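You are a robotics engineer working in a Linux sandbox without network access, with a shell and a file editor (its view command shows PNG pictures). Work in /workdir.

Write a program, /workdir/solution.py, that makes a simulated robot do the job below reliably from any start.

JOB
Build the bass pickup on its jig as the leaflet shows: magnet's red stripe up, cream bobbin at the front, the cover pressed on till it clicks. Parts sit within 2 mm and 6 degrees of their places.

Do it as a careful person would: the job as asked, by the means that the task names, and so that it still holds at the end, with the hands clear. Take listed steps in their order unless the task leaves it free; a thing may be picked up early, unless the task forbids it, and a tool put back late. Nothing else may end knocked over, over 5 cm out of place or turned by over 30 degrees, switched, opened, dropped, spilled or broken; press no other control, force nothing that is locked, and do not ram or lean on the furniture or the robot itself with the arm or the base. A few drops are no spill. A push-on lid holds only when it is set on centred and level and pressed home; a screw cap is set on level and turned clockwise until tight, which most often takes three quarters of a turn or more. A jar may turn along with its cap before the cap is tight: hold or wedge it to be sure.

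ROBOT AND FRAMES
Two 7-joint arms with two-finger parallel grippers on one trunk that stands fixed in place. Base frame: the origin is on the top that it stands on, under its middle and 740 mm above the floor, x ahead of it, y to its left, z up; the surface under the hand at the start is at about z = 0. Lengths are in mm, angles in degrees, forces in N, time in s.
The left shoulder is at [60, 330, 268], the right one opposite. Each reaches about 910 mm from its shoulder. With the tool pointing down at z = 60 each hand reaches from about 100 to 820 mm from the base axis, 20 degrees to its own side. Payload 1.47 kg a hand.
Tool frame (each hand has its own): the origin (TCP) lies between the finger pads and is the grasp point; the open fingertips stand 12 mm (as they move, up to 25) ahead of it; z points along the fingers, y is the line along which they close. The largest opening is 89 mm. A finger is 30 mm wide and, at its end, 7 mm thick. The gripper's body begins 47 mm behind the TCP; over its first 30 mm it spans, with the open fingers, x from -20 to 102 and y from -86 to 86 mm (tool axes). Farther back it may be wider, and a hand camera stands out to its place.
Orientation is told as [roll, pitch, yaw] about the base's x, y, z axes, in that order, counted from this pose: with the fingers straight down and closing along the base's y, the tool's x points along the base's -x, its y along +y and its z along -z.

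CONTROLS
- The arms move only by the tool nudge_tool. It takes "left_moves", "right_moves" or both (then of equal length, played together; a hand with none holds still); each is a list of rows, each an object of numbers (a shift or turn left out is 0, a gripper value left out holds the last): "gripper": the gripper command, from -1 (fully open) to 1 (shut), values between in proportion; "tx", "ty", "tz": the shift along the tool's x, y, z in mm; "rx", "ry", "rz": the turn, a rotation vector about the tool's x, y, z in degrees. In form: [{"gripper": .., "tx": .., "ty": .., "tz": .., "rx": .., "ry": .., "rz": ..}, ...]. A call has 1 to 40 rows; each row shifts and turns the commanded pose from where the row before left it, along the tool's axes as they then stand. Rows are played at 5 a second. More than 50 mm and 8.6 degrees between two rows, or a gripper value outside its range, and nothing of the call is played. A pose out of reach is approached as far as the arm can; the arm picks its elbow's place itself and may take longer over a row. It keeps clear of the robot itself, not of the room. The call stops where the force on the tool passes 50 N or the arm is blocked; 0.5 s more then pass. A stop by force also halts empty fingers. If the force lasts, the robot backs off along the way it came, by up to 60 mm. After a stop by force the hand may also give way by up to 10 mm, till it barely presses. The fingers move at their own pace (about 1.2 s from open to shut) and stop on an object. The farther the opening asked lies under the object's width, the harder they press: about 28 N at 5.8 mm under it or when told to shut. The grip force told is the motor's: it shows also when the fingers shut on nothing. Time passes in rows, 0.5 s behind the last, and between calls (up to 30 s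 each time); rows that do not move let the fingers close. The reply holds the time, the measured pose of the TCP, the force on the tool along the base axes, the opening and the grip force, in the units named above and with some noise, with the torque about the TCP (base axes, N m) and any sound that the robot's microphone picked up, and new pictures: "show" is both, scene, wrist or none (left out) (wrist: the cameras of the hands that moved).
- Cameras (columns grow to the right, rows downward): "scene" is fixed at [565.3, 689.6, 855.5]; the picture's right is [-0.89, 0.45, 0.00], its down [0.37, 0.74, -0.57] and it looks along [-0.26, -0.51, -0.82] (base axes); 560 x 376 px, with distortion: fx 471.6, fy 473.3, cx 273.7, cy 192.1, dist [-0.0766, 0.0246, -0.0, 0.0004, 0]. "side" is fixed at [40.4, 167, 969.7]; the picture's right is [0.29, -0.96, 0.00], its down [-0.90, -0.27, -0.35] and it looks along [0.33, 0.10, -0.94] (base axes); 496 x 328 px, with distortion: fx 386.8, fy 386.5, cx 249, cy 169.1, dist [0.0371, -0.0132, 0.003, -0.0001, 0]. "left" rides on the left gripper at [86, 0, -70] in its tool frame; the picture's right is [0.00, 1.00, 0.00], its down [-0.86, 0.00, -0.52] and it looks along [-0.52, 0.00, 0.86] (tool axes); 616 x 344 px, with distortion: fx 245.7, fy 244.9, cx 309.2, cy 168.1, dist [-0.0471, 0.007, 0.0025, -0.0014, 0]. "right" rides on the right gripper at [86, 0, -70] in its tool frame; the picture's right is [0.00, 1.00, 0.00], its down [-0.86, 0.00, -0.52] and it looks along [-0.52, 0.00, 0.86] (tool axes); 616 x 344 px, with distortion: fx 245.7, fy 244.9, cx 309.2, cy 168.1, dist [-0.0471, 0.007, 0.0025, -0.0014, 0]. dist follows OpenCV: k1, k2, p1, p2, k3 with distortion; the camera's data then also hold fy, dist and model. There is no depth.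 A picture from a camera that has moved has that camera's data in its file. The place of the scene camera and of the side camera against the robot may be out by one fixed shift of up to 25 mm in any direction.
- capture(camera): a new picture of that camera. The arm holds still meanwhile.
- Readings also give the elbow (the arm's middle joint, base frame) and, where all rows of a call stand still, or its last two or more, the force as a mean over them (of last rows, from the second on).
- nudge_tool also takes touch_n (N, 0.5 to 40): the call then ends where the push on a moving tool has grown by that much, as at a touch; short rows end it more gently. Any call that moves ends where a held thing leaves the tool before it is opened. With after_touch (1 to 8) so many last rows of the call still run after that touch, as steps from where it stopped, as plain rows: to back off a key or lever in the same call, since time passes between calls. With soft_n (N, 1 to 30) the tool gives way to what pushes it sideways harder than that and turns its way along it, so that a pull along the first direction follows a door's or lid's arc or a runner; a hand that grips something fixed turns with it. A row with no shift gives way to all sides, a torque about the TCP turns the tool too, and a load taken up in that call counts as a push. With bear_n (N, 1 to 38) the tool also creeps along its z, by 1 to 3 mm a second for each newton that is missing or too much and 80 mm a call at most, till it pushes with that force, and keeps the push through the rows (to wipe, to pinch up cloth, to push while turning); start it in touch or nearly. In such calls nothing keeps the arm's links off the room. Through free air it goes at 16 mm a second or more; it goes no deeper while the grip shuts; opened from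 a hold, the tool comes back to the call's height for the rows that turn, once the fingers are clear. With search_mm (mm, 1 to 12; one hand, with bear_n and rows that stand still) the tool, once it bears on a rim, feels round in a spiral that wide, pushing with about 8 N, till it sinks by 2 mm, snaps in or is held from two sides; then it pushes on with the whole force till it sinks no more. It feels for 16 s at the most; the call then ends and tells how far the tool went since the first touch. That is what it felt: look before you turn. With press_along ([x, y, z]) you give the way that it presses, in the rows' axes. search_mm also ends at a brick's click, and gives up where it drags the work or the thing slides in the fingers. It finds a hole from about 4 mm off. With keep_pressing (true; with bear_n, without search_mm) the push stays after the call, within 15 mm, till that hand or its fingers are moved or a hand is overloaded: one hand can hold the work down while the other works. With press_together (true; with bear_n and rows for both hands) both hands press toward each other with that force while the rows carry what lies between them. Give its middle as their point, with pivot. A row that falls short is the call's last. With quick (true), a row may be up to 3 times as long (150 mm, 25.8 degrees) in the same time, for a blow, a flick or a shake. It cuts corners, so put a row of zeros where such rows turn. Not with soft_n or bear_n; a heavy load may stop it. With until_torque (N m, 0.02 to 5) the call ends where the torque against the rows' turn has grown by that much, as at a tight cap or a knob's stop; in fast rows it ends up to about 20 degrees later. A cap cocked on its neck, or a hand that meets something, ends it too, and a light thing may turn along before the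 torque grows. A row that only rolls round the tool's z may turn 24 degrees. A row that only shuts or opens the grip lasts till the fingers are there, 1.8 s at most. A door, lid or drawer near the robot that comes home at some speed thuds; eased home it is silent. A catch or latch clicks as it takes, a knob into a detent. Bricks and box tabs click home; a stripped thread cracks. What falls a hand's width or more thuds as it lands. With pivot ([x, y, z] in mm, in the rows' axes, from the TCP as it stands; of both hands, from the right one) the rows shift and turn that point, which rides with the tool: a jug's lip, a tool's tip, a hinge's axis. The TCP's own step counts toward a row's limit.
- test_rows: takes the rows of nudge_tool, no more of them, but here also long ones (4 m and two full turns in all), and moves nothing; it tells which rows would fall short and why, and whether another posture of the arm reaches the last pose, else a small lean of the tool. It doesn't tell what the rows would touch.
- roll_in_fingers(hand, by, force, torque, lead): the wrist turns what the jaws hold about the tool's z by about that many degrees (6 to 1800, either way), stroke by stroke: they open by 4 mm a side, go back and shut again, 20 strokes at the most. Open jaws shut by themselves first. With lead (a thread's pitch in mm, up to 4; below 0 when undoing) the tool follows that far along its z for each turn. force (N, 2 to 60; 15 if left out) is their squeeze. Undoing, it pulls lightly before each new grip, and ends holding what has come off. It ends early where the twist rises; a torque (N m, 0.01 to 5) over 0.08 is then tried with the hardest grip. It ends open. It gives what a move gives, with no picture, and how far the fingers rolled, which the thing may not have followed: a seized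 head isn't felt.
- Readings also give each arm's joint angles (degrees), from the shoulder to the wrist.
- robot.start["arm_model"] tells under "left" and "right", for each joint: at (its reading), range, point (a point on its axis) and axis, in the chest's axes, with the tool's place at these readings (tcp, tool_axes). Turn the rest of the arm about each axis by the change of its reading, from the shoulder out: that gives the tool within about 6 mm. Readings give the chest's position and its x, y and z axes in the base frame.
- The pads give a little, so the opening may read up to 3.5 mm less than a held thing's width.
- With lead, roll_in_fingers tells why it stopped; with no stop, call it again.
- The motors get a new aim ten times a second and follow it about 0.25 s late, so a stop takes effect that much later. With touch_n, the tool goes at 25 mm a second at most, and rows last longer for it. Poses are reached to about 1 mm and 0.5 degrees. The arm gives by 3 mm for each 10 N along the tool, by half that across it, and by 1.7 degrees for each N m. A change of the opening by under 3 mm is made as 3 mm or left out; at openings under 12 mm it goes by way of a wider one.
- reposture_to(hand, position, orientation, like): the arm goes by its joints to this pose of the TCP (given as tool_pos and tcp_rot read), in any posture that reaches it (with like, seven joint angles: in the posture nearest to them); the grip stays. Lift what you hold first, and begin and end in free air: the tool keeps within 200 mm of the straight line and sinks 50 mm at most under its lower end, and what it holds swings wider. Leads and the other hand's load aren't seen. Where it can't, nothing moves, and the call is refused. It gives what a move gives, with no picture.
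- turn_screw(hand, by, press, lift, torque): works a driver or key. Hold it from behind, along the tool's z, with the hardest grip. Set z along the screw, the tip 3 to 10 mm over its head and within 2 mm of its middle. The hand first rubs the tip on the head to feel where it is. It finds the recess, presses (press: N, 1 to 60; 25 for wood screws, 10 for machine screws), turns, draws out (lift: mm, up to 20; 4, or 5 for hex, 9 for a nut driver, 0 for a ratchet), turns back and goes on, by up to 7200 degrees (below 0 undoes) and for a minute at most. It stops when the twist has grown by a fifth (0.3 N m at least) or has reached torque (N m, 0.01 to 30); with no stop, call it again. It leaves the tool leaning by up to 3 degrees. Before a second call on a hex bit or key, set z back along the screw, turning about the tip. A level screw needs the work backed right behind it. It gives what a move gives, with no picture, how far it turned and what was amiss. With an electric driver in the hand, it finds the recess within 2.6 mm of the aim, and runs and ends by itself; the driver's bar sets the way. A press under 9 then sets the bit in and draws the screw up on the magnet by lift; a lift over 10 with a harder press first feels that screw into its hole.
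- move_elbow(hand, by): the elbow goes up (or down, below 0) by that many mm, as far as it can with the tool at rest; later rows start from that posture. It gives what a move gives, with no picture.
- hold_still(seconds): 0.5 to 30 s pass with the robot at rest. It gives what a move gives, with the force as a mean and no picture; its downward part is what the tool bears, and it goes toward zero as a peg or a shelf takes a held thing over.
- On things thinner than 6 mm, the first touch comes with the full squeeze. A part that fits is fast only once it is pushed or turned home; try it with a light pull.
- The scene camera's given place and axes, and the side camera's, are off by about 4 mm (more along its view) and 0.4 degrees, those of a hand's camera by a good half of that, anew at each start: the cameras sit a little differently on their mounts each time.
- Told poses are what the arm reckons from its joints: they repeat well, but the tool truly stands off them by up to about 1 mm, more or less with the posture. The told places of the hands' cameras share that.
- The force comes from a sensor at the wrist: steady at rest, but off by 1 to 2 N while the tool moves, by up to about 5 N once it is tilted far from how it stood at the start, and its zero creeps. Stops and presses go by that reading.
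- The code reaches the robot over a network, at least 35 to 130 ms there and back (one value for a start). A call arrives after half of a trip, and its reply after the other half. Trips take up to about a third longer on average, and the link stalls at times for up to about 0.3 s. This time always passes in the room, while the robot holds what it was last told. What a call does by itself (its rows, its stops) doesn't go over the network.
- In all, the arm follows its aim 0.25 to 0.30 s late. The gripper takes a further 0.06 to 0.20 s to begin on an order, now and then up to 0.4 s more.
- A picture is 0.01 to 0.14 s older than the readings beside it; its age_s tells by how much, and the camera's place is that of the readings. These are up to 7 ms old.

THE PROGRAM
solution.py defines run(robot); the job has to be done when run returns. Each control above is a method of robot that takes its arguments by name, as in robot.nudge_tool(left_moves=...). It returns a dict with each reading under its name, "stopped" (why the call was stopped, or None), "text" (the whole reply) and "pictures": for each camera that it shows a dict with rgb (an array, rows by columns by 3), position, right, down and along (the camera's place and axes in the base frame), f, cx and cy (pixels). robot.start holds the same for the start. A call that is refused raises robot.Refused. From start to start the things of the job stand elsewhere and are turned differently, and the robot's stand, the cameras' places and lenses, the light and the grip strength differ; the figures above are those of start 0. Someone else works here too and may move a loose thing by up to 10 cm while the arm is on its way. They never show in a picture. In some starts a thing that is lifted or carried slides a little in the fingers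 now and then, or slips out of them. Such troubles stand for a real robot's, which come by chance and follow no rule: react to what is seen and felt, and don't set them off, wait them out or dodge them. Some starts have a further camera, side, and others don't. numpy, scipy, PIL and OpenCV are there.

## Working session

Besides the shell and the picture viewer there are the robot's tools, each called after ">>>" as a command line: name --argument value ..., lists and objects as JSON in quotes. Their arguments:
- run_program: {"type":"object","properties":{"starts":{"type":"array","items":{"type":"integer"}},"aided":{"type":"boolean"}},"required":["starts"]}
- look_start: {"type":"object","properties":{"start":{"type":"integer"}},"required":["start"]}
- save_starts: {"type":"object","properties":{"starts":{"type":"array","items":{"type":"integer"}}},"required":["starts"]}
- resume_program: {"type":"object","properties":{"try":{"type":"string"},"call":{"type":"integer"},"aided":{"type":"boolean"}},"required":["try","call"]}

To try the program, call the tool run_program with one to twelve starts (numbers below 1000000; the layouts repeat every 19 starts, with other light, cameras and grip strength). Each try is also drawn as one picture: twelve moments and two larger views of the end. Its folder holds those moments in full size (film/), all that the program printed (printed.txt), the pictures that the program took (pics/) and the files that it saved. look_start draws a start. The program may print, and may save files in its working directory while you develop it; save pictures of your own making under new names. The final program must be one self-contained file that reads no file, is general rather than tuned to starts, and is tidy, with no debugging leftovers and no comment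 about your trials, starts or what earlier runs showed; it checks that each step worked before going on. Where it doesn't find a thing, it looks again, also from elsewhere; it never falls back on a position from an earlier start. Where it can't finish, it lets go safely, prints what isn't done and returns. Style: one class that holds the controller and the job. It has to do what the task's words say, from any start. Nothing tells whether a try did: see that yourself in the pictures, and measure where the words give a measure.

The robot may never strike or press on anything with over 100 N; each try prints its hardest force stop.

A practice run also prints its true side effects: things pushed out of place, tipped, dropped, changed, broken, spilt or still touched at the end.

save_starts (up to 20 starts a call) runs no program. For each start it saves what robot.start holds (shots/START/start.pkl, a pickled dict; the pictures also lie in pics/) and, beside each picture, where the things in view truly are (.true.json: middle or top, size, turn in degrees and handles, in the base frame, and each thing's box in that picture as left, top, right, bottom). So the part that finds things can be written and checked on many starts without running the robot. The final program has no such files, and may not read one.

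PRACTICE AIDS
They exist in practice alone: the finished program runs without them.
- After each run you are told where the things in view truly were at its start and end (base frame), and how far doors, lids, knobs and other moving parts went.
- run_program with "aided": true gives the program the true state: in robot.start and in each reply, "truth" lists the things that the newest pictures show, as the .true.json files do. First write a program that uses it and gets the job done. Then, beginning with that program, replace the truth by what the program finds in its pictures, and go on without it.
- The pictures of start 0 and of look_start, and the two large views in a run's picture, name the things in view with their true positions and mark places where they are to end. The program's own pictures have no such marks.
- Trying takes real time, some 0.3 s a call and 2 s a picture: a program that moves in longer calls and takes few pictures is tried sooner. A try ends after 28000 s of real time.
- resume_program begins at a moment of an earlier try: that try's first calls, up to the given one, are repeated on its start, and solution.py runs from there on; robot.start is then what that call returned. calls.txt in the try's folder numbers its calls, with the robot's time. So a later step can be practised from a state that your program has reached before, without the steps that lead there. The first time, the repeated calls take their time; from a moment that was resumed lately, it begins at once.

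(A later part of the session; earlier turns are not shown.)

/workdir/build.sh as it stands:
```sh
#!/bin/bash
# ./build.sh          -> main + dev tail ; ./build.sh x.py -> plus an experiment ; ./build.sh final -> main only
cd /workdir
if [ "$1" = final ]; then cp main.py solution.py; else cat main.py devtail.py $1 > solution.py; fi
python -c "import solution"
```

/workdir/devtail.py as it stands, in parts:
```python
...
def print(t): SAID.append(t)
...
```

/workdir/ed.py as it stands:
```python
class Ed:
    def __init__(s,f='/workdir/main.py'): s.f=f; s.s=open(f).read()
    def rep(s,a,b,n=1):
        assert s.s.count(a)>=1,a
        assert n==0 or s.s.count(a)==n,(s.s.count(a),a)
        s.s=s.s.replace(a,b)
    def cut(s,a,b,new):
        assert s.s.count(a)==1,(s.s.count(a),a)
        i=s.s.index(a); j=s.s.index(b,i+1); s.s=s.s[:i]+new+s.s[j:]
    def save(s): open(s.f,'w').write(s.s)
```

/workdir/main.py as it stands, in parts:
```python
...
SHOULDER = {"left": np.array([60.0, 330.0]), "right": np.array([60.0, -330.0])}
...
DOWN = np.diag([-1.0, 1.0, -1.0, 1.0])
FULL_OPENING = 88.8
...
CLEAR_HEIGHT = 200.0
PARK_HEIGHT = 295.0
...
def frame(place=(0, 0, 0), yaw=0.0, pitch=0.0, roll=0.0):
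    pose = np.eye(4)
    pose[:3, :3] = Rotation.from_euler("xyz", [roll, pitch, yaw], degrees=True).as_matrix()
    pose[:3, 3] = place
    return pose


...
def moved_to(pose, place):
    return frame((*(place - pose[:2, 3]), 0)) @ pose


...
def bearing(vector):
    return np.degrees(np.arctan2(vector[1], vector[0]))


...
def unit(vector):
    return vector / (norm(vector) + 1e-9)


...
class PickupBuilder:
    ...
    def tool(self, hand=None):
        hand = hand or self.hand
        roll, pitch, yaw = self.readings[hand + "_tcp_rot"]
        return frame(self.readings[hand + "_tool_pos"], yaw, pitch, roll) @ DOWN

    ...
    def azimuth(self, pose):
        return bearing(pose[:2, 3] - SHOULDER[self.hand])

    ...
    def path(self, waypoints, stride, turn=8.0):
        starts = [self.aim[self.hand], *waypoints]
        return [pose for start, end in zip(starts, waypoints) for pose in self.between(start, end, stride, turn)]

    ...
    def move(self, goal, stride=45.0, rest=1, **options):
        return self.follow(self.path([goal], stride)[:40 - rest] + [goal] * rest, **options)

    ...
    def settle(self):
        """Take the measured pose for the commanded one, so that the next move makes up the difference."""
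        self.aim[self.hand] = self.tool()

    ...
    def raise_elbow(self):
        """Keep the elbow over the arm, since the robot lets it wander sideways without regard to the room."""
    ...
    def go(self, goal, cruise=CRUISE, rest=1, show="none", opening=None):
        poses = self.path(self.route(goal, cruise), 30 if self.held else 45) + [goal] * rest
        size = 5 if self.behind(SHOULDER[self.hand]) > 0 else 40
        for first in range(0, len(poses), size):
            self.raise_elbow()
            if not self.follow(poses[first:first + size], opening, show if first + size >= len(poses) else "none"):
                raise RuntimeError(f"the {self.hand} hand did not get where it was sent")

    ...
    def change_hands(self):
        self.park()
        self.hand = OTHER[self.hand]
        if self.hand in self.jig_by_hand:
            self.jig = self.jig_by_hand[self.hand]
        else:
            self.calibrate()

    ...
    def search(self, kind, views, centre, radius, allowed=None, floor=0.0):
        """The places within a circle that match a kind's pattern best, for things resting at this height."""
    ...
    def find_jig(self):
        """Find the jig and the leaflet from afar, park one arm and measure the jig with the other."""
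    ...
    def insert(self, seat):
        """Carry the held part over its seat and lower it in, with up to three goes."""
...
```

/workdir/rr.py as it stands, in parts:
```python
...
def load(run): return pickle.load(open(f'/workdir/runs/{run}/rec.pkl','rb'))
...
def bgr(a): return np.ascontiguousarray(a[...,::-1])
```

```bash
cd /workdir && sed -n 104,228p runs/023_start93/trace.txt | grep -v "choose()\|align()" | cut -c1-190
```

```text
  search([v79 v80 v81 v82]) -> [<magnet [316.9,166.3,21.6,0.0,0.0,50.0] s=0.69>]
  fit([v79 v80 v81 v82]) -> [[318.3,162.3,21.4,-2.4,-0.1,-134.4] 0.55]
 is_seated -> True
fit_part(cream bobbin False) #82 t207 r616
 measure(<cream bobbin [486.1,154.4,0.0,0.0,0.0,70.0] s=0.69> <[486.1,154.4,29.7,0.0,0.0,70.0] c=0.31>) #83 t207 r617
   search([v85 v86]) -> [<cream bobbin [488.1,152.4,0.0,0.0,0.0,70.0] s=0.81>]
   fit([v85 v86]) -> [[487.3,152.7,-0.3,0.0,0.0,71.0] 0.93]
   fit([v85 v86]) -> [[487.0,152.9,-0.5,1.5,0.1,71.0] 0.93]
  locate(cream bobbin) -> <cream bobbin [487.3,152.7,-0.3,0.0,0.0,71.0] s=0.81 q=0.93>
 take(<cream bobbin [487.3,152.7,-0.3,0.0,0.0,71.0] s=0.69> <[487.3,152.7,29.3,0.0,0.0,71.0] c=0.29>) #87 t217 r648
  play#90 ['touch_n'] [487.3,152.5,29.2,0.1,0.1,71.0] F[0.2,0.3,0.0] op28.9 gf0  
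  play#91 [] [487.3,152.5,29.2,0.1,0.1,71.0] F[0.2,0.3,0.1] op22.4 gf28  
 insert([310.2,170.0,28.0,0.0,0.0,-135.0]) #92 t225 r676
  fit([v93]) -> [[310.9,169.6,45.4,0.1,1.2,-135.1] 0.92]
  hold change [-0.0,0.0,-2.9,-0.0,1.0,-0.0]
  play#95 ['touch_n'] [311.6,169.4,69.4,0.2,-0.5,-134.8] F[0.1,0.5,-0.1] op22.4 gf28 the force on the tool changed by as much as  
  play#96 ['touch_n'] [310.8,170.4,69.1,0.1,-0.5,-134.8] F[0.2,1.1,0.0] op22.4 gf28 the force on the tool changed by as much as  
  play#97 ['bear_n', 'search_mm', 'press_along'] [310.8,170.7,62.7,0.1,-0.5,-135.2] F[-0.1,0.4,0.3] op22.4 gf27 it sank and bears again, or is held from two 
 play#98 [] [310.8,170.7,62.7,0.1,-0.5,-135.2] F[0.3,0.0,-0.1] op29.2 gf0  
 is_seated(cream bobbin) #99 t239 r788
  search([v100 v101 v102 v103]) -> [<cream bobbin [308.2,170.0,28.0,0.0,0.0,40.0] s=0.73>]
  fit([v100 v101 v102 v103]) -> [[309.4,169.9,29.7,5.1,0.1,-135.1] 0.93]
 is_seated -> False
 !! the cream bobbin does not sit right #103 t253 r830
recover() #103 t253 r830
 play#104 [] [309.7,169.8,112.1,0.2,0.0,12.5] F[0.4,0.5,0.0] op88.7 gf0  
fit_part(cream bobbin True) #104 t254 r832
 is_seated(cream bobbin) #104 t254 r832
  search([v105 v106 v107 v108]) -> [<cream bobbin [308.2,170.0,28.0,0.0,0.0,40.0] s=0.74>]
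  fit([v105 v106 v107 v108]) -> [[309.4,170.0,29.5,4.7,0.2,-135.1] 0.95]
 is_seated -> False
 measure(<cream bobbin [309.4,170.0,29.5,4.7,0.2,-135.1] s=1.00> <[307.6,171.7,59.1,4.7,0.2,-135.1] c=0.21>) #108 t266 r868
   search([v109 v110 v111 v112 v113]) -> [<cream bobbin [309.4,170.0,29.5,0.0,0.0,40.0] s=0.73>]
   fit([v109 v110 v111 v112 v113]) -> [[308.8,170.7,29.5,-0.1,-0.0,45.0] 0.73]
   fit([v109 v110 v111 v112 v113]) -> [[309.6,169.8,29.5,-5.9,-0.2,44.9] 0.96]
  locate(cream bobbin) -> <cream bobbin [309.6,169.8,29.5,-5.9,-0.2,44.9] s=0.73 q=0.96>
   search([v109 v110 v111 v112 v113]) -> [<bobbin on its side [311.4,150.0,29.5,0.0,0.0,42.0] s=0.24> <bobbin on its side [341.4,186.0,29.5,0.0,0.0,54.0] s=0.16>]
   fit([v109 v110 v111 v112 v113]) -> [[310.9,150.6,29.3,-0.0,-0.0,42.3] 0.28]
   fit([v109 v110 v111 v112 v113]) -> [[324.1,143.6,30.0,-38.9,-0.1,44.9] 0.75]
  locate(bobbin on its side) -> <bobbin on its side [324.1,143.6,30.0,-38.9,-0.1,44.9] s=0.24 q=0.75>
 take(<cream bobbin [309.6,169.8,29.5,-5.9,-0.2,44.9] s=1.00> <[307.4,171.9,59.0,5.9,0.2,-135.1] c=0.21>) #113 t285 r926
  play#116 ['touch_n'] [308.3,171.6,59.8,5.7,0.1,-134.8] F[0.0,0.4,-0.2] op28.9 gf0  
  play#117 [] [308.1,172.0,59.7,5.7,-0.3,-134.9] F[-0.6,0.9,0.3] op22.4 gf28  
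 insert([310.2,170.0,28.0,0.0,0.0,-135.0]) #118 t294 r962
  fit([v119]) -> [[310.5,170.3,48.5,0.0,-0.5,45.2] 0.91]
  play#121 ['touch_n'] [311.1,171.0,60.3,-0.2,-0.3,-134.8] F[0.1,1.0,0.6] op22.4 gf28 the force on the tool changed by as much as  
  play#122 ['touch_n'] [311.0,171.0,60.2,-0.2,-0.4,-134.8] F[0.1,0.9,0.5] op22.4 gf28 the force on the tool changed by as much as  
 play#123 [] [311.0,171.0,60.1,-0.2,-0.4,-134.8] F[0.0,1.0,-0.2] op29.2 gf0  
 is_seated(cream bobbin) #124 t302 r1020
  search([v125 v126 v127 v128]) -> [<cream bobbin [310.2,172.0,28.0,0.0,0.0,50.0] s=0.75>]
  fit([v125 v126 v127 v128]) -> [[310.3,170.8,28.8,6.2,0.4,-134.8] 0.93]
 is_seated -> False
 !! the cream bobbin does not sit right #128 t316 r1063
recover() #128 t316 r1063
 play#129 [] [310.1,170.4,112.3,-0.2,0.0,12.3] F[0.2,0.6,-0.1] op88.7 gf0  
fit_part(cream bobbin True) #129 t317 r1065
 is_seated(cream bobbin) #129 t317 r1065
  search([v130 v131 v132 v133]) -> [<cream bobbin [310.2,172.0,28.0,0.0,0.0,50.0] s=0.75>]
  fit([v130 v131 v132 v133]) -> [[310.1,170.9,28.6,5.1,0.4,-134.8] 0.90]
 is_seated -> False
 measure(<cream bobbin [310.1,170.9,28.6,5.1,0.4,-134.8] s=1.00> <[308.1,172.6,58.2,5.1,0.4,-134.8] c=0.21>) #133 t329 r1101
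   search([v134 v135 v136 v137 v138]) -> [<cream bobbin [310.1,170.9,28.6,0.0,0.0,50.0] s=0.73>]
   fit([v134 v135 v136 v137 v138]) -> [[309.4,171.5,29.0,-0.1,-0.1,45.3] 0.66]
   fit([v134 v135 v136 v137 v138]) -> [[310.4,170.6,28.9,-7.2,-0.4,45.2] 0.93]
  locate(cream bobbin) -> <cream bobbin [310.4,170.6,28.9,-7.2,-0.4,45.2] s=0.73 q=0.93>
   search([v134 v135 v136 v137 v138]) -> [<bobbin on its side [314.1,152.9,28.6,0.0,0.0,42.0] s=0.27> <bobbin on its side [344.1,188.9,28.6,0.0,0.0,54.0] s=0.16>]
   fit([v134 v135 v136 v137 v138]) -> [[313.2,153.9,28.7,-0.0,0.0,43.7] 0.39]
   fit([v134 v135 v136 v137 v138]) -> [[326.3,145.8,29.8,-39.1,0.2,45.2] 0.75]
   fit([v134 v135 v136 v137 v138]) -> [[326.6,146.0,29.8,-39.2,0.2,45.2] 0.76]
  locate(bobbin on its side) -> <bobbin on its side [326.6,146.0,29.8,-39.2,0.2,45.2] s=0.27 q=0.76>
 take(<cream bobbin [310.4,170.6,28.9,-7.2,-0.4,45.2] s=1.00> <[307.6,173.0,58.4,7.2,0.4,-134.8] c=0.21>) #138 t348 r1161
  play#141 ['touch_n'] [307.3,172.6,58.8,7.1,0.4,-134.6] F[-0.1,0.0,-0.1] op29.6 gf0  
  play#142 [] [307.3,172.6,58.8,7.1,0.4,-134.6] F[0.2,0.2,-0.1] op22.4 gf28  
 insert([310.2,170.0,28.0,0.0,0.0,-135.0]) #143 t358 r1199
  fit([v144]) -> [[310.4,169.0,48.3,-0.2,-0.2,44.9] 0.91]
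  play#146 ['touch_n'] [310.1,169.3,66.5,0.2,-0.1,-134.9] F[0.5,0.3,0.4] op22.4 gf28 the force on the tool changed by as much as  
  play#147 ['touch_n'] [310.1,169.3,66.5,0.1,-0.1,-134.9] F[0.0,0.2,0.3] op22.4 gf28 the force on the tool changed by as much as  
  play#148 ['bear_n', 'search_mm', 'press_along'] [308.9,171.2,57.6,0.3,-0.2,-135.0] F[0.1,0.0,-0.1] op22.4 gf28 it sank and bears again, or is held from two 
 play#149 [] [308.9,171.2,57.4,0.3,-0.2,-135.0] F[-0.1,0.3,-0.2] op29.2 gf0  
 is_seated(cream bobbin) #150 t370 r1289
  search([v151 v152 v153 v154]) -> [<cream bobbin [310.2,172.0,28.0,0.0,0.0,50.0] s=0.74>]
```

```bash
cd /workdir && ls runs/023_start94/film | head -4; python - <<'E'
from rr import *
import cv2
L=load('023_start94')
m=L[0][2]['arm_model']['left']; print({k:(v if k!='joints' else None) for k,v in m.items()} if isinstance(m,dict) else m)
if isinstance(m,dict) and 'joints' in m:
    for j in m['joints']: print(j)
for n in range(0,18):
    r=L[n][2]; print(n,r['left_tool_pos'],r['left_elbow'],np.round(r['left_joint angles']).astype(int).tolist(),r['chest position'] if 'chest position' in r else '')
P=L[0][2]['pictures']
ims=[cv2.resize(bgr(np.asarray(P[k]['rgb'])),None,fx=400/np.asarray(P[k]['rgb']).shape[0],fy=400/np.asarray(P[k]['rgb']).shape[0]) for k in ('scene','side') if k in P]
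cv2.imwrite('view/a.png',np.hstack(ims))
E
```

```text
00_0s.png
01_28s.png
02_54s.png
03_90s.png
{'at': [46.03, -11.04, -35.12, 123.55, -6.94, 65.68, -165.72], 'range': [[-175.0, 175.0], [-116.0, 118.0], [-175.0, 175.0], [-3.0, 181.0], [-175.0, 175.0], [-95.0, 178.0], [-175.0, 175.0]], 'point': [[60.0, 330.0, 0.0], [60.0, 330.0, 0.0], [21.0, 370.4, 287.6], [72.0, 361.0, 295.8], [407.5, 285.3, 224.8], [407.5, 285.3, 224.8], [481.1, 266.5, 127.8]], 'axis': [[0.0, 0.0, -1.0], [0.7197, 0.6943, 0.0], [0.133, -0.1378, -0.9815], [0.1966, 0.9743, -0.1102], [-0.883, 0.2248, 0.412], [0.2467, 0.9691, 0.0], [0.0001, 0.0, 1.0]], 'slides': [False, False, False, False, False, False, False], 'tcp': [481.1, 266.5, -22.0], 'tool_axes': [[-1.0, 0.0, 0.0001], [0.0, 1.0, 0.0], [-0.0001, 0.0, -1.0]]}
0 [481.2, 266.2, 246.1] [71.8, 360.9, 564.2] [46, -11, -35, 124, -7, 66, -166] [0.1, 0.0, 268.2]
1 [481.1, 266.3, 245.7] [69.9, 351.0, 565.2] [36, -10, -26, 124, -5, 65, -78] [0.1, 0.0, 268.2]
2 [481.2, 266.3, 245.6] [69.2, 342.9, 564.8] [27, -9, -17, 124, -3, 65, 11] [0.1, 0.0, 268.2]
3 [481.3, 266.2, 246.5] [67.1, 337.0, 566.0] [19, -9, -10, 124, -2, 65, 100] [0.1, 0.0, 268.2]
4 [481.3, 266.3, 246.5] [67.1, 337.0, 566.0] [19, -9, -10, 124, -2, 65, 100] [0.1, 0.0, 268.2]
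5 [481.3, 266.3, 246.5] [67.1, 337.0, 566.0] [19, -9, -10, 124, -2, 65, 100] [0.1, 0.0, 268.2]
6 [481.3, 266.3, 246.5] [67.1, 337.0, 566.0] [19, -9, -10, 124, -2, 65, 100] [0.1, 0.0, 268.2]
7 [442.7, 165.4, 294.8] [53.0, 338.0, 564.9] [28, -12, -4, 119, -1, 73, 114] [0.1, 0.0, 268.2]
8 [425.2, 132.4, 294.5] [51.9, 338.0, 564.9] [32, -12, -3, 119, -1, 73, 88] [0.1, 0.0, 268.2]
9 [418.9, 132.8, 294.6] [48.0, 344.3, 564.8] [35, -14, -5, 120, -2, 73, 51] [0.1, 0.0, 268.2]
10 [413.5, 133.6, 294.9] [47.1, 354.0, 564.1] [41, -15, -11, 121, -3, 73, 14] [0.1, 0.0, 268.2]
11 [423.7, 163.5, 294.4] [44.0, 360.1, 564.0] [40, -16, -14, 122, -4, 73, 4] [0.1, 0.0, 268.2]
12 [457.1, 344.7, 293.5] [31.8, 362.1, 562.9] [22, -17, -22, 122, -6, 74, 5] [0.1, 0.0, 268.2]
13 [425.1, 200.8, 295.1] [28.0, 355.0, 563.1] [28, -18, -8, 124, -2, 74, 24] [0.1, 0.0, 268.2]
14 [358.7, 169.9, 292.9] [-14.9, 371.0, 552.9] [29, -27, 0, 132, 0, 76, 9] [0.1, 0.0, 268.2]
15 [428.0, 173.4, 295.3] [38.1, 344.9, 564.0] [27, -15, -3, 122, -1, 74, 1] [0.1, 0.0, 268.2]
16 [428.0, 173.5, 295.3] [37.1, 345.2, 563.8] [27, -15, -3, 122, -1, 74, 1] [0.1, 0.0, 268.2]
17 [459.2, 361.2, 295.3] [32.9, 350.8, 563.9] [13, -16, -15, 122, -4, 74, 4] [0.1, 0.0, 268.2]
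```

View /workdir/runs/023_start94/film.png

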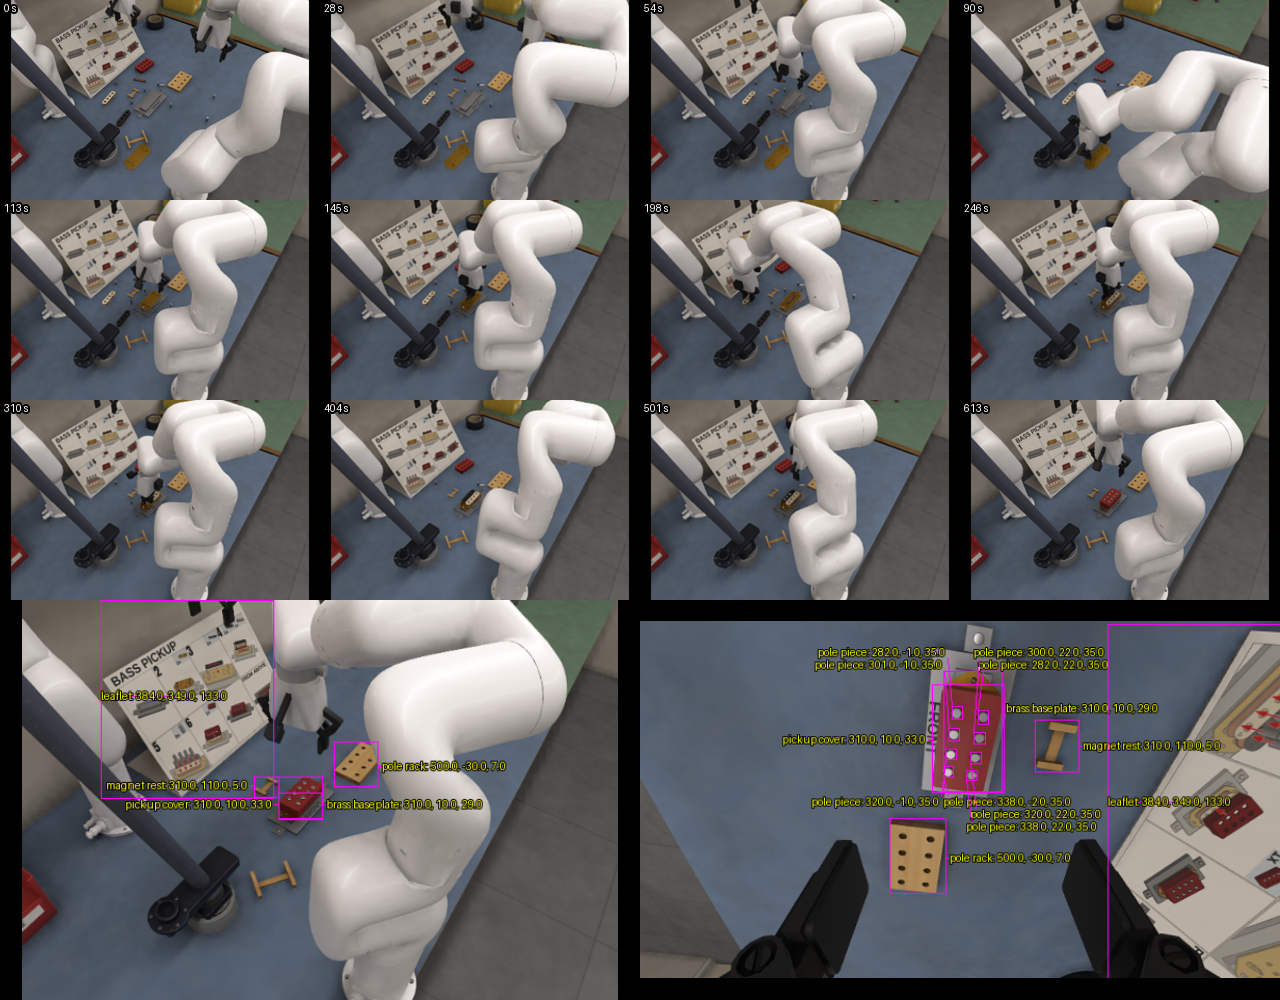

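```bash
cd /workdir && cat > t3.py <<'E'
from rr import *
import glob,sys,re
from main import *
def P(t):
    v=[float(x) for x in t.split(',')]; return frame(v[:3],v[5],v[4],v[3])
for d in sorted(sum([glob.glob(f'runs/{n}_start*') for n in sys.argv[1:]],[]),key=lambda d:int(d.split('start')[1])%19):
    s=int(d.split('start')[1])
    try: L=load(d.split('/')[1]); T=open(d+'/trace.txt').read()
    except Exception: continue
    lf=P(re.search(r'<leaflet \[(.*?)\]',T).group(1)); jig=P(re.search(r'<jig \[(.*?)\]',T).group(1))
    back=jig[:2,1]*np.sign(jig[:2,1]@(lf[:2,3]-jig[:2,3]))
    best=(-1e9,)
    for n,(m,k,r) in enumerate(L):
        if not isinstance(r,dict): continue
        for h in SHOULDER:
            if h+'_elbow' in r:
                v=(np.array(r[h+'_elbow'][:2])-jig[:2,3])@back
                if v>best[0]+.5: best=(round(v),h,n,np.round(r[h+'_joint angles']).astype(int).tolist(),r[h+'_tool_pos'])
    bl=[n for n,(m,k,r) in enumerate(L) if isinstance(r,dict) and 'blocked' in str(r.get('stopped'))]
    if best[0]>290 or bl: print(d[5:],'L',s%19,best,'blocked',bl)
E
python t3.py 017 018 019 021 022 023
```

```text
017_start0 L 0 (197, 'right', 0, [18, 6, 33, 93, -3, 82, -129], [388.4, 48.9, 339.5]) blocked [299, 304, 310, 315, 320, 326, 332, 337, 343]
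019_start26 L 7 (256, 'right', 991, [-12, 33, 74, 112, -36, 63, 85], [366.9, 78.8, 162.5]) blocked [733]
017_start8 L 8 (346, 'left', 0, [24, -21, -5, 128, -2, 73, -160], [411.1, 213.2, 287.6]) blocked []
019_start27 L 8 (350, 'left', 0, [15, -29, -3, 126, -1, 83, -167], [380.4, 263.8, 339.7]) blocked []
021_start46 L 8 (333, 'left', 0, [8, -29, 3, 126, 1, 83, -169], [383.2, 258.8, 337.6]) blocked []
022_start65 L 8 (349, 'left', 0, [33, -13, -22, 127, -5, 65, -166], [463.8, 264.9, 244.6]) blocked []
023_start84 L 8 (312, 'left', 9, [-10, -15, 6, 122, 2, 74, -2], [459.1, 350.8, 295.3]) blocked []
017_start15 L 15 (344, 'right', 0, [35, -11, -23, 114, -4, 76, -166], [481.6, -257.5, 310.2]) blocked []
019_start34 L 15 (338, 'right', 12, [14, -16, -14, 122, -4, 74, 3], [460.2, -341.9, 295.5]) blocked []
021_start53 L 15 (357, 'right', 0, [27, -22, -8, 132, -3, 70, -160], [407.1, -220.2, 267.9]) blocked []
023_start91 L 15 (356, 'right', 0, [42, -17, -17, 121, -5, 75, -153], [425.3, -181.9, 302.8]) blocked []
017_start18 L 18 (349, 'left', 0, [27, -25, 3, 127, 1, 78, -150], [362.1, 149.7, 315.2]) blocked []
018_start18 L 18 (349, 'left', 0, [27, -25, 3, 127, 1, 78, -150], [362.1, 149.7, 315.2]) blocked []
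019_start37 L 18 (354, 'left', 0, [40, -15, -21, 119, -6, 75, -159], [451.8, 216.3, 303.1]) blocked []
021_start56 L 18 (350, 'left', 0, [38, -15, -15, 129, -4, 66, -154], [426.3, 179.2, 247.4]) blocked []
023_start94 L 18 (363, 'left', 14, [29, -27, 0, 132, 0, 76, 9], [358.7, 169.9, 292.9]) blocked [12, 14]
```

```bash
cd /workdir && cat > e5.py <<'E'
from ed import Ed
e=Ed()
e.cut('''    def untwist_arm(self):''','''    def behind(self, place):''','''    def take_posture(self, swivel=0.0):
        """Bring the joints to their usual posture, with the tool at rest; a swivel turns the elbow inward."""
        swing = self.azimuth(self.tool()) * (1 if self.hand == "right" else -1)
        try:
            self.readings.update(self.robot.reposture_to(
                hand=self.hand, position=self.readings[self.hand + "_tool_pos"],
                orientation=self.readings[self.hand + "_tcp_rot"],
                like=[float(swing - swivel), 0, swivel, 120, 0, 65, 0]))
        except self.robot.Refused as refusal:
            print(f"The arm keeps its posture: {refusal}")
        self.settle()

    def untwist_arm(self):
        """High over the jig, undo a twisted upper arm or a flipped wrist, which would limit the hand's turns."""
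        _, _, upper_arm, _, forearm, wrist, _ = self.readings[self.hand + "_joint angles"]
        if abs(upper_arm) > 80 or abs(forearm) > 110 or wrist < 0:
            self.go(frame((*self.jig[:2, 3], 210), self.azimuth(self.jig) - 180) @ DOWN)
            self.take_posture()

''')
e.rep('''        self.go(poses[0], PARK_HEIGHT, opening=FULL_OPENING)
        self.raise_elbow()
        if not self.move(poses[1]):
            raise RuntimeError(f"the {self.hand} arm could not be parked")
''','''        for pose in poses:
            if self.behind(shoulder) > NEAR_THE_WALL and self.tool()[2, 3] > CLEAR_HEIGHT:
                self.take_posture(swivel=30.0)
            if pose is poses[0]:
                self.go(pose, PARK_HEIGHT, opening=FULL_OPENING)
                self.raise_elbow()
            elif not self.move(pose):
                here = self.tool()[:2, 3]
                self.move(moved_to(self.tool(), here + 30 * unit(halfway - here)))
                if norm(here - place) > 100:
                    raise RuntimeError(f"the {self.hand} arm could not be parked")
''')
e.rep('''CAMERA_ROUND =''','''NEAR_THE_WALL = 250.0
CAMERA_ROUND =''')
e.save()
E
python e5.py && python - <<'E'
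import sys; sys.path.insert(0,'/workdir')
from ed import Ed
e=Ed()
e.cut('''        poses = [frame((*at, PARK_HEIGHT)''','''    def change_hands(self):''','''        first, last = [frame((*at, PARK_HEIGHT), bearing(at - shoulder) - 180) @ DOWN for at in (halfway, place)]
        self.keep_off_the_wall()
        self.go(first, PARK_HEIGHT, opening=FULL_OPENING)
        self.raise_elbow()
        self.keep_off_the_wall()
        if not self.move(last):
            here = self.tool()[:2, 3]
            self.move(moved_to(self.tool(), here + 30 * unit(halfway - here)))
            if norm(here - place) > 100:
                raise RuntimeError(f"the {self.hand} arm could not be parked")

''')
e.rep('''    def behind(self, place):''','''    def keep_off_the_wall(self):
        if self.behind(SHOULDER[self.hand]) > NEAR_THE_WALL and self.tool()[2, 3] > CLEAR_HEIGHT:
            self.take_posture(swivel=30.0)

    def behind(self, place):''')
e.save()
E
cat > e6.py <<'E'

def JOB(b):
    class Done(Exception): pass
    def cal(): raise Done
    b.calibrate=cal
    try: b.find_jig()
    except Done: print('parked')
E
./build.sh e6.py; grep -n "def park" -A26 main.py
```

```text
547:    def park(self):
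548-        """Swing the arm away from the jig, but no nearer to the wall than the leaflet stands."""
549-        shoulder, jig = SHOULDER[self.hand], self.jig[:2, 3]
550-        limit = max(self.behind(self.leaflet[:2, 3]) + 100, self.behind(shoulder) + 30)
551-        ahead, places = bearing(jig - shoulder), [shoulder + 230 * unit(jig - shoulder)]
552-        for radius in (230, 320, 400):
553-            for swing in range(0, 101, 5):
554-                place = shoulder + radius * heading(ahead + swing * np.sign(shoulder[1]))
555-                if self.behind(place) > limit:
556-                    break
557-                places.append(place)
558-        place = max(places, key=lambda place: norm(place - jig))
559-        halfway = shoulder + max(norm(place - shoulder), 300) * unit(unit(place - shoulder) + heading(ahead))
560-        first, last = [frame((*at, PARK_HEIGHT), bearing(at - shoulder) - 180) @ DOWN for at in (halfway, place)]
561-        self.keep_off_the_wall()
562-        self.go(first, PARK_HEIGHT, opening=FULL_OPENING)
563-        self.raise_elbow()
564-        self.keep_off_the_wall()
565-        if not self.move(last):
566-            here = self.tool()[:2, 3]
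567-            self.move(moved_to(self.tool(), here + 30 * unit(halfway - here)))
568-            if norm(here - place) > 100:
569-                raise RuntimeError(f"the {self.hand} arm could not be parked")
570-
571-    def change_hands(self):
572-        self.park()
573-        self.hand = OTHER[self.hand]
```

>>> run_program --starts '[94,18,56,65,27,53,34]'

```text
start 94: the program ran to its end; ended at 38 s after 15 calls; force stops 0; side effects: none; picture: runs/024_start94/film.png
truly, at the start (base frame, mm): brass baseplate middle [64.0, -104.0, 9.0], turned -4.0 degrees; bar magnet middle [398.0, 140.0, 3.0], turned -70.0 degrees; cream bobbin middle [221.0, 181.0, 7.0], turned 7.0 degrees; black bobbin middle [171.0, 53.0, 7.0], turned 6.0 degrees; pole piece middle [362.0, -245.0, 13.0], turned -170.0 degrees; pole piece middle [257.0, 78.0, 13.0], turned -160.0 degrees; pole piece middle [496.0, -211.0, 13.0], turned -115.0 degrees; pole piece middle [351.0, 73.0, 13.0], turned -163.0 degrees; pole piece middle [419.0, 44.0, 13.0], turned 120.0 degrees; pole piece middle [310.0, 217.0, 13.0], turned 7.0 degrees; pole piece middle [340.0, -77.0, 13.0], turned 68.0 degrees; pole piece middle [431.0, 30.0, 5.0], turned 33.0 degrees; pickup cover middle [491.0, 179.0, 11.0], turned 173.0 degrees; leaflet middle [384.0, 349.0, 133.0], turned 0.0 degrees; pole rack middle [500.0, -30.0, 7.0], turned 0.0 degrees; magnet rest middle [310.0, 110.0, 5.0], turned 0.0 degrees
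truly, at the end (base frame, mm): brass baseplate middle [64.0, -104.0, 9.0], turned -4.0 degrees; bar magnet middle [398.0, 140.0, 3.0], turned -70.0 degrees; cream bobbin middle [221.0, 181.0, 7.0], turned 7.0 degrees; black bobbin middle [171.0, 53.0, 7.0], turned 6.0 degrees; pole piece middle [362.0, -245.0, 13.0], turned -170.0 degrees; pole piece middle [257.0, 78.0, 13.0], turned -160.0 degrees; pole piece middle [496.0, -211.0, 13.0], turned -115.0 degrees; pole piece middle [351.0, 73.0, 13.0], turned -163.0 degrees; pole piece middle [419.0, 44.0, 13.0], turned 120.0 degrees; pole piece middle [310.0, 217.0, 13.0], turned 7.0 degrees; pole piece middle [340.0, -77.0, 13.0], turned 68.0 degrees; pole piece middle [431.0, 30.0, 5.0], turned 33.0 degrees; pickup cover middle [491.0, 179.0, 11.0], turned 173.0 degrees; leaflet middle [384.0, 349.0, 133.0], turned 0.0 degrees; pole rack middle [500.0, -30.0, 7.0], turned 0.0 degrees; magnet rest middle [310.0, 110.0, 5.0], turned 0.0 degrees
0 setbacks; parked

start 18: the program ran to its end; ended at 36 s after 14 calls; force stops 0; side effects: none; picture: runs/024_start18/film.png
truly, at the start (base frame, mm): brass baseplate middle [64.0, -104.0, 9.0], turned -4.0 degrees; bar magnet middle [398.0, 140.0, 3.0], turned -70.0 degrees; cream bobbin middle [221.0, 181.0, 7.0], turned 7.0 degrees; black bobbin middle [171.0, 53.0, 7.0], turned 6.0 degrees; pole piece middle [362.0, -244.0, 13.0], turned -170.0 degrees; pole piece middle [257.0, 78.0, 13.0], turned -160.0 degrees; pole piece middle [496.0, -211.0, 13.0], turned -115.0 degrees; pole piece middle [351.0, 74.0, 13.0], turned -163.0 degrees; pole piece middle [419.0, 45.0, 13.0], turned 120.0 degrees; pole piece middle [310.0, 217.0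, 13.0], turned 7.0 degrees; pole piece middle [340.0, -76.0, 13.0], turned 68.0 degrees; pole piece middle [431.0, 30.0, 5.0], turned 33.0 degrees; pickup cover middle [491.0, 179.0, 11.0], turned 173.0 degrees; leaflet middle [383.0, 349.0, 133.0], turned 0.0 degrees; magnet rest middle [310.0, 110.0, 5.0], turned 0.0 degrees; pole rack middle [500.0, -30.0, 7.0], turned 0.0 degrees
truly, at the end (base frame, mm): brass baseplate middle [64.0, -104.0, 9.0], turned -4.0 degrees; bar magnet middle [398.0, 140.0, 3.0], turned -70.0 degrees; cream bobbin middle [221.0, 181.0, 7.0], turned 7.0 degrees; black bobbin middle [171.0, 53.0, 7.0], turned 6.0 degrees; pole piece middle [362.0, -244.0, 13.0], turned -170.0 degrees; pole piece middle [257.0, 78.0, 13.0], turned -160.0 degrees; pole piece middle [496.0, -211.0, 13.0], turned -115.0 degrees; pole piece middle [351.0, 74.0, 13.0], turned -163.0 degrees; pole piece middle [419.0, 45.0, 13.0], turned 120.0 degrees; pole piece middle [310.0, 217.0, 13.0], turned 7.0 degrees; pole piece middle [340.0, -76.0, 13.0], turned 68.0 degrees; pole piece middle [431.0, 30.0, 5.0], turned 33.0 degrees; pickup cover middle [491.0, 179.0, 11.0], turned 173.0 degrees; leaflet middle [383.0, 349.0, 133.0], turned 0.0 degrees; pole rack middle [500.0, -30.0, 7.0], turned 0.0 degrees; magnet rest middle [310.0, 110.0, 5.0], turned 0.0 degrees
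0 setbacks; parked

start 56: the program ran to its end; ended at 38 s after 15 calls; force stops 0; side effects: none; picture: runs/024_start56/film.png
truly, at the start (base frame, mm): brass baseplate middle [64.0, -104.0, 9.0], turned -4.0 degrees; bar magnet middle [398.0, 140.0, 3.0], turned -70.0 degrees; cream bobbin middle [221.0, 181.0, 7.0], turned 7.0 degrees; black bobbin middle [171.0, 53.0, 7.0], turned 6.0 degrees; pole piece middle [362.0, -245.0, 13.0], turned -170.0 degrees; pole piece middle [257.0, 78.0, 13.0], turned -160.0 degrees; pole piece middle [496.0, -211.0, 13.0], turned -115.0 degrees; pole piece middle [351.0, 73.0, 13.0], turned -163.0 degrees; pole piece middle [419.0, 44.0, 13.0], turned 120.0 degrees; pole piece middle [310.0, 217.0, 13.0], turned 7.0 degrees; pole piece middle [340.0, -77.0, 13.0], turned 68.0 degrees; pole piece middle [431.0, 30.0, 5.0], turned 33.0 degrees; pickup cover middle [491.0, 179.0, 11.0], turned 173.0 degrees; leaflet middle [384.0, 349.0, 133.0], turned 0.0 degrees; magnet rest middle [310.0, 110.0, 5.0], turned 0.0 degrees; pole rack middle [500.0, -30.0, 7.0], turned 0.0 degrees
truly, at the end (base frame, mm): brass baseplate middle [64.0, -104.0, 9.0], turned -4.0 degrees; bar magnet middle [398.0, 140.0, 3.0], turned -70.0 degrees; cream bobbin middle [221.0, 181.0, 7.0], turned 7.0 degrees; black bobbin middle [171.0, 53.0, 7.0], turned 6.0 degrees; pole piece middle [362.0, -245.0, 13.0], turned -170.0 degrees; pole piece middle [257.0, 78.0, 13.0], turned -160.0 degrees; pole piece middle [496.0, -211.0, 13.0], turned -115.0 degrees; pole piece middle [351.0, 73.0, 13.0], turned -163.0 degrees; pole piece middle [419.0, 44.0, 13.0], turned 120.0 degrees; pole piece middle [310.0, 217.0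, 13.0], turned 7.0 degrees; pole piece middle [340.0, -77.0, 13.0], turned 68.0 degrees; pole piece middle [431.0, 30.0, 5.0], turned 33.0 degrees; pickup cover middle [491.0, 179.0, 11.0], turned 173.0 degrees; leaflet middle [384.0, 349.0, 133.0], turned 0.0 degrees; pole rack middle [500.0, -30.0, 7.0], turned 0.0 degrees; magnet rest middle [310.0, 110.0, 5.0], turned 0.0 degrees
0 setbacks; parked

start 65: the program ran to its end; ended at 38 s after 15 calls; force stops 0; side effects: none; picture: runs/024_start65/film.png
truly, at the start (base frame, mm): brass baseplate middle [268.0, 131.0, 16.0], turned -1.0 degrees; bar magnet middle [358.0, 101.0, 9.0], turned 128.0 degrees; cream bobbin middle [133.0, 155.0, 7.0], turned 31.0 degrees; black bobbin middle [143.0, 40.0, 7.0], turned -18.0 degrees; pole piece middle [514.0, 29.0, 13.0], turned -150.0 degrees; pole piece middle [242.0, 229.0, 13.0], turned -98.0 degrees; pole piece middle [625.0, 131.0, 13.0], turned -106.0 degrees; pole piece middle [603.0, -96.0, 13.0], turned -75.0 degrees; pole piece middle [260.0, -104.0, 13.0], turned 42.0 degrees; pole piece middle [387.0, -114.0, 13.0], turned 68.0 degrees; pole piece middle [589.0, 11.0, 13.0], turned 34.0 degrees; pole piece middle [350.0, -143.0, 13.0], turned 168.0 degrees; pickup cover middle [470.0, 156.0, 11.0], turned -18.0 degrees; leaflet middle [396.0, 367.0, 133.0], turned 0.0 degrees; magnet rest middle [319.0, 129.0, 5.0], turned 1.0 degrees; pole rack middle [500.0, -30.0, 7.0], turned 0.0 degrees
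truly, at the end (base frame, mm): brass baseplate middle [268.0, 131.0, 16.0], turned -1.0 degrees; bar magnet middle [358.0, 101.0, 9.0], turned 128.0 degrees; cream bobbin middle [133.0, 155.0, 7.0], turned 31.0 degrees; black bobbin middle [143.0, 40.0, 7.0], turned -18.0 degrees; pole piece middle [514.0, 29.0, 13.0], turned -150.0 degrees; pole piece middle [242.0, 229.0, 13.0], turned -98.0 degrees; pole piece middle [625.0, 131.0, 13.0], turned -106.0 degrees; pole piece middle [603.0, -96.0, 13.0], turned -75.0 degrees; pole piece middle [260.0, -104.0, 13.0], turned 42.0 degrees; pole piece middle [387.0, -114.0, 13.0], turned 68.0 degrees; pole piece middle [589.0, 11.0, 13.0], turned 34.0 degrees; pole piece middle [350.0, -143.0, 13.0], turned 168.0 degrees; pickup cover middle [470.0, 156.0, 11.0], turned -18.0 degrees; leaflet middle [396.0, 367.0, 133.0], turned 0.0 degrees; pole rack middle [500.0, -30.0, 7.0], turned 0.0 degrees; magnet rest middle [319.0, 129.0, 5.0], turned 1.0 degrees
0 setbacks; parked

start 27: the program ran to its end; ended at 35 s after 14 calls; force stops 0; side effects: none; picture: runs/024_start27/film.png
truly, at the start (base frame, mm): brass baseplate middle [268.0, 131.0, 16.0], turned -1.0 degrees; bar magnet middle [358.0, 101.0, 9.0], turned 128.0 degrees; cream bobbin middle [133.0, 155.0, 7.0], turned 31.0 degrees; black bobbin middle [143.0, 40.0, 7.0], turned -18.0 degrees; pole piece middle [514.0, 29.0, 13.0], turned -150.0 degrees; pole piece middle [242.0, 229.0, 13.0], turned -98.0 degrees; pole piece middle [625.0, 131.0, 13.0], turned -106.0 degrees; pole piece middle [603.0, -96.0, 13.0], turned -75.0 degrees; pole piece middle [260.0, -104.0, 13.0], turned 42.0 degrees; pole piece middle [387.0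, -114.0, 13.0], turned 68.0 degrees; pole piece middle [589.0, 11.0, 13.0], turned 34.0 degrees; pole piece middle [350.0, -143.0, 13.0], turned 168.0 degrees; pickup cover middle [470.0, 156.0, 11.0], turned -18.0 degrees; pole rack middle [500.0, -30.0, 7.0], turned 0.0 degrees; leaflet middle [396.0, 367.0, 133.0], turned 0.0 degrees; magnet rest middle [319.0, 129.0, 5.0], turned 1.0 degrees
truly, at the end (base frame, mm): brass baseplate middle [268.0, 131.0, 16.0], turned -1.0 degrees; bar magnet middle [358.0, 101.0, 9.0], turned 128.0 degrees; cream bobbin middle [133.0, 155.0, 7.0], turned 31.0 degrees; black bobbin middle [143.0, 40.0, 7.0], turned -18.0 degrees; pole piece middle [514.0, 29.0, 13.0], turned -150.0 degrees; pole piece middle [242.0, 229.0, 13.0], turned -98.0 degrees; pole piece middle [625.0, 131.0, 13.0], turned -106.0 degrees; pole piece middle [603.0, -96.0, 13.0], turned -75.0 degrees; pole piece middle [260.0, -104.0, 13.0], turned 42.0 degrees; pole piece middle [387.0, -114.0, 13.0], turned 68.0 degrees; pole piece middle [589.0, 11.0, 13.0], turned 34.0 degrees; pole piece middle [350.0, -143.0, 13.0], turned 168.0 degrees; pickup cover middle [470.0, 156.0, 11.0], turned -18.0 degrees; leaflet middle [396.0, 367.0, 133.0], turned 0.0 degrees; pole rack middle [500.0, -30.0, 7.0], turned 0.0 degrees; magnet rest middle [319.0, 129.0, 5.0], turned 1.0 degrees
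0 setbacks; parked

start 53: the program ran to its end; ended at 48 s after 21 calls; force stops 0; side effects: none; picture: runs/024_start53/film.png
truly, at the start (base frame, mm): brass baseplate middle [560.0, -89.0, 9.0], turned 75.0 degrees; bar magnet middle [341.0, -108.0, 13.0], turned 152.0 degrees; cream bobbin middle [477.0, -156.0, 7.0], turned -161.0 degrees; black bobbin middle [477.0, -93.0, 7.0], turned -161.0 degrees; pole piece middle [145.0, -45.0, 13.0], turned 4.0 degrees; pole piece middle [167.0, 102.0, 13.0], turned -176.0 degrees; pole piece middle [326.0, 84.0, 13.0], turned 148.0 degrees; pole piece middle [205.0, -35.0, 13.0], turned -174.0 degrees; pole piece middle [281.0, 178.0, 13.0], turned -8.0 degrees; pole piece middle [425.0, 53.0, 13.0], turned -128.0 degrees; pole piece middle [244.0, 48.0, 13.0], turned -83.0 degrees; pickup cover middle [232.0, -118.0, 11.0], turned 148.0 degrees; leaflet middle [359.0, -310.0, 133.0], turned -175.0 degrees; magnet rest middle [340.0, -110.0, 5.0], turned 180.0 degrees; baseplate rest middle [535.0, 40.0, 6.0], turned 180.0 degrees; pole rack middle [150.0, 30.0, 7.0], turned 180.0 degrees
truly, at the end (base frame, mm): brass baseplate middle [560.0, -89.0, 9.0], turned 75.0 degrees; bar magnet middle [341.0, -108.0, 13.0], turned 152.0 degrees; cream bobbin middle [477.0, -156.0, 7.0], turned -161.0 degrees; black bobbin middle [477.0, -93.0, 7.0], turned -161.0 degrees; pole piece middle [145.0, -45.0, 13.0], turned 4.0 degrees; pole piece middle [77.0, -57.0, 13.0], turned 26.0 degrees; pole piece middle [167.0, 102.0, 13.0], turned -176.0 degrees; pole piece middle [326.0, 84.0, 13.0], turned 148.0 degrees; pole piece middle [205.0, -35.0, 13.0], turned -174.0 degrees; pole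 piece middle [281.0, 178.0, 13.0], turned -8.0 degrees; pole piece middle [425.0, 53.0, 13.0], turned -128.0 degrees; pole piece middle [244.0, 48.0, 13.0], turned -83.0 degrees; pickup cover middle [232.0, -118.0, 11.0], turned 148.0 degrees; leaflet middle [359.0, -310.0, 133.0], turned -175.0 degrees; baseplate rest middle [535.0, 40.0, 6.0], turned 180.0 degrees; pole rack middle [150.0, 30.0, 7.0], turned 180.0 degrees
1 setbacks; parked

start 34: the program ran to its end; ended at 37 s after 15 calls; force stops 0; side effects: none; picture: runs/024_start34/film.png
truly, at the start (base frame, mm): brass baseplate middle [560.0, -89.0, 9.0], turned 75.0 degrees; bar magnet middle [341.0, -108.0, 13.0], turned 152.0 degrees; cream bobbin middle [477.0, -156.0, 7.0], turned -161.0 degrees; black bobbin middle [477.0, -93.0, 7.0], turned -161.0 degrees; pole piece middle [145.0, -45.0, 13.0], turned 4.0 degrees; pole piece middle [77.0, -57.0, 13.0], turned 26.0 degrees; pole piece middle [167.0, 102.0, 13.0], turned -176.0 degrees; pole piece middle [326.0, 84.0, 13.0], turned 148.0 degrees; pole piece middle [205.0, -35.0, 13.0], turned -174.0 degrees; pole piece middle [281.0, 178.0, 13.0], turned -8.0 degrees; pole piece middle [425.0, 53.0, 13.0], turned -128.0 degrees; pole piece middle [244.0, 48.0, 13.0], turned -83.0 degrees; pickup cover middle [232.0, -118.0, 11.0], turned 148.0 degrees; leaflet middle [359.0, -310.0, 133.0], turned -175.0 degrees; magnet rest middle [340.0, -110.0, 5.0], turned 180.0 degrees; baseplate rest middle [535.0, 40.0, 6.0], turned 180.0 degrees
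truly, at the end (base frame, mm): brass baseplate middle [560.0, -89.0, 9.0], turned 75.0 degrees; bar magnet middle [341.0, -108.0, 13.0], turned 152.0 degrees; cream bobbin middle [477.0, -156.0, 7.0], turned -161.0 degrees; black bobbin middle [477.0, -93.0, 7.0], turned -161.0 degrees; pole piece middle [145.0, -45.0, 13.0], turned 4.0 degrees; pole piece middle [77.0, -57.0, 13.0], turned 26.0 degrees; pole piece middle [167.0, 102.0, 13.0], turned -176.0 degrees; pole piece middle [326.0, 84.0, 13.0], turned 148.0 degrees; pole piece middle [205.0, -35.0, 13.0], turned -174.0 degrees; pole piece middle [281.0, 178.0, 13.0], turned -8.0 degrees; pole piece middle [425.0, 53.0, 13.0], turned -128.0 degrees; pole piece middle [244.0, 48.0, 13.0], turned -83.0 degrees; pickup cover middle [232.0, -118.0, 11.0], turned 148.0 degrees; leaflet middle [359.0, -310.0, 133.0], turned -175.0 degrees; baseplate rest middle [535.0, 40.0, 6.0], turned 180.0 degrees; magnet rest middle [340.0, -110.0, 5.0], turned 180.0 degrees
0 setbacks; parked
```

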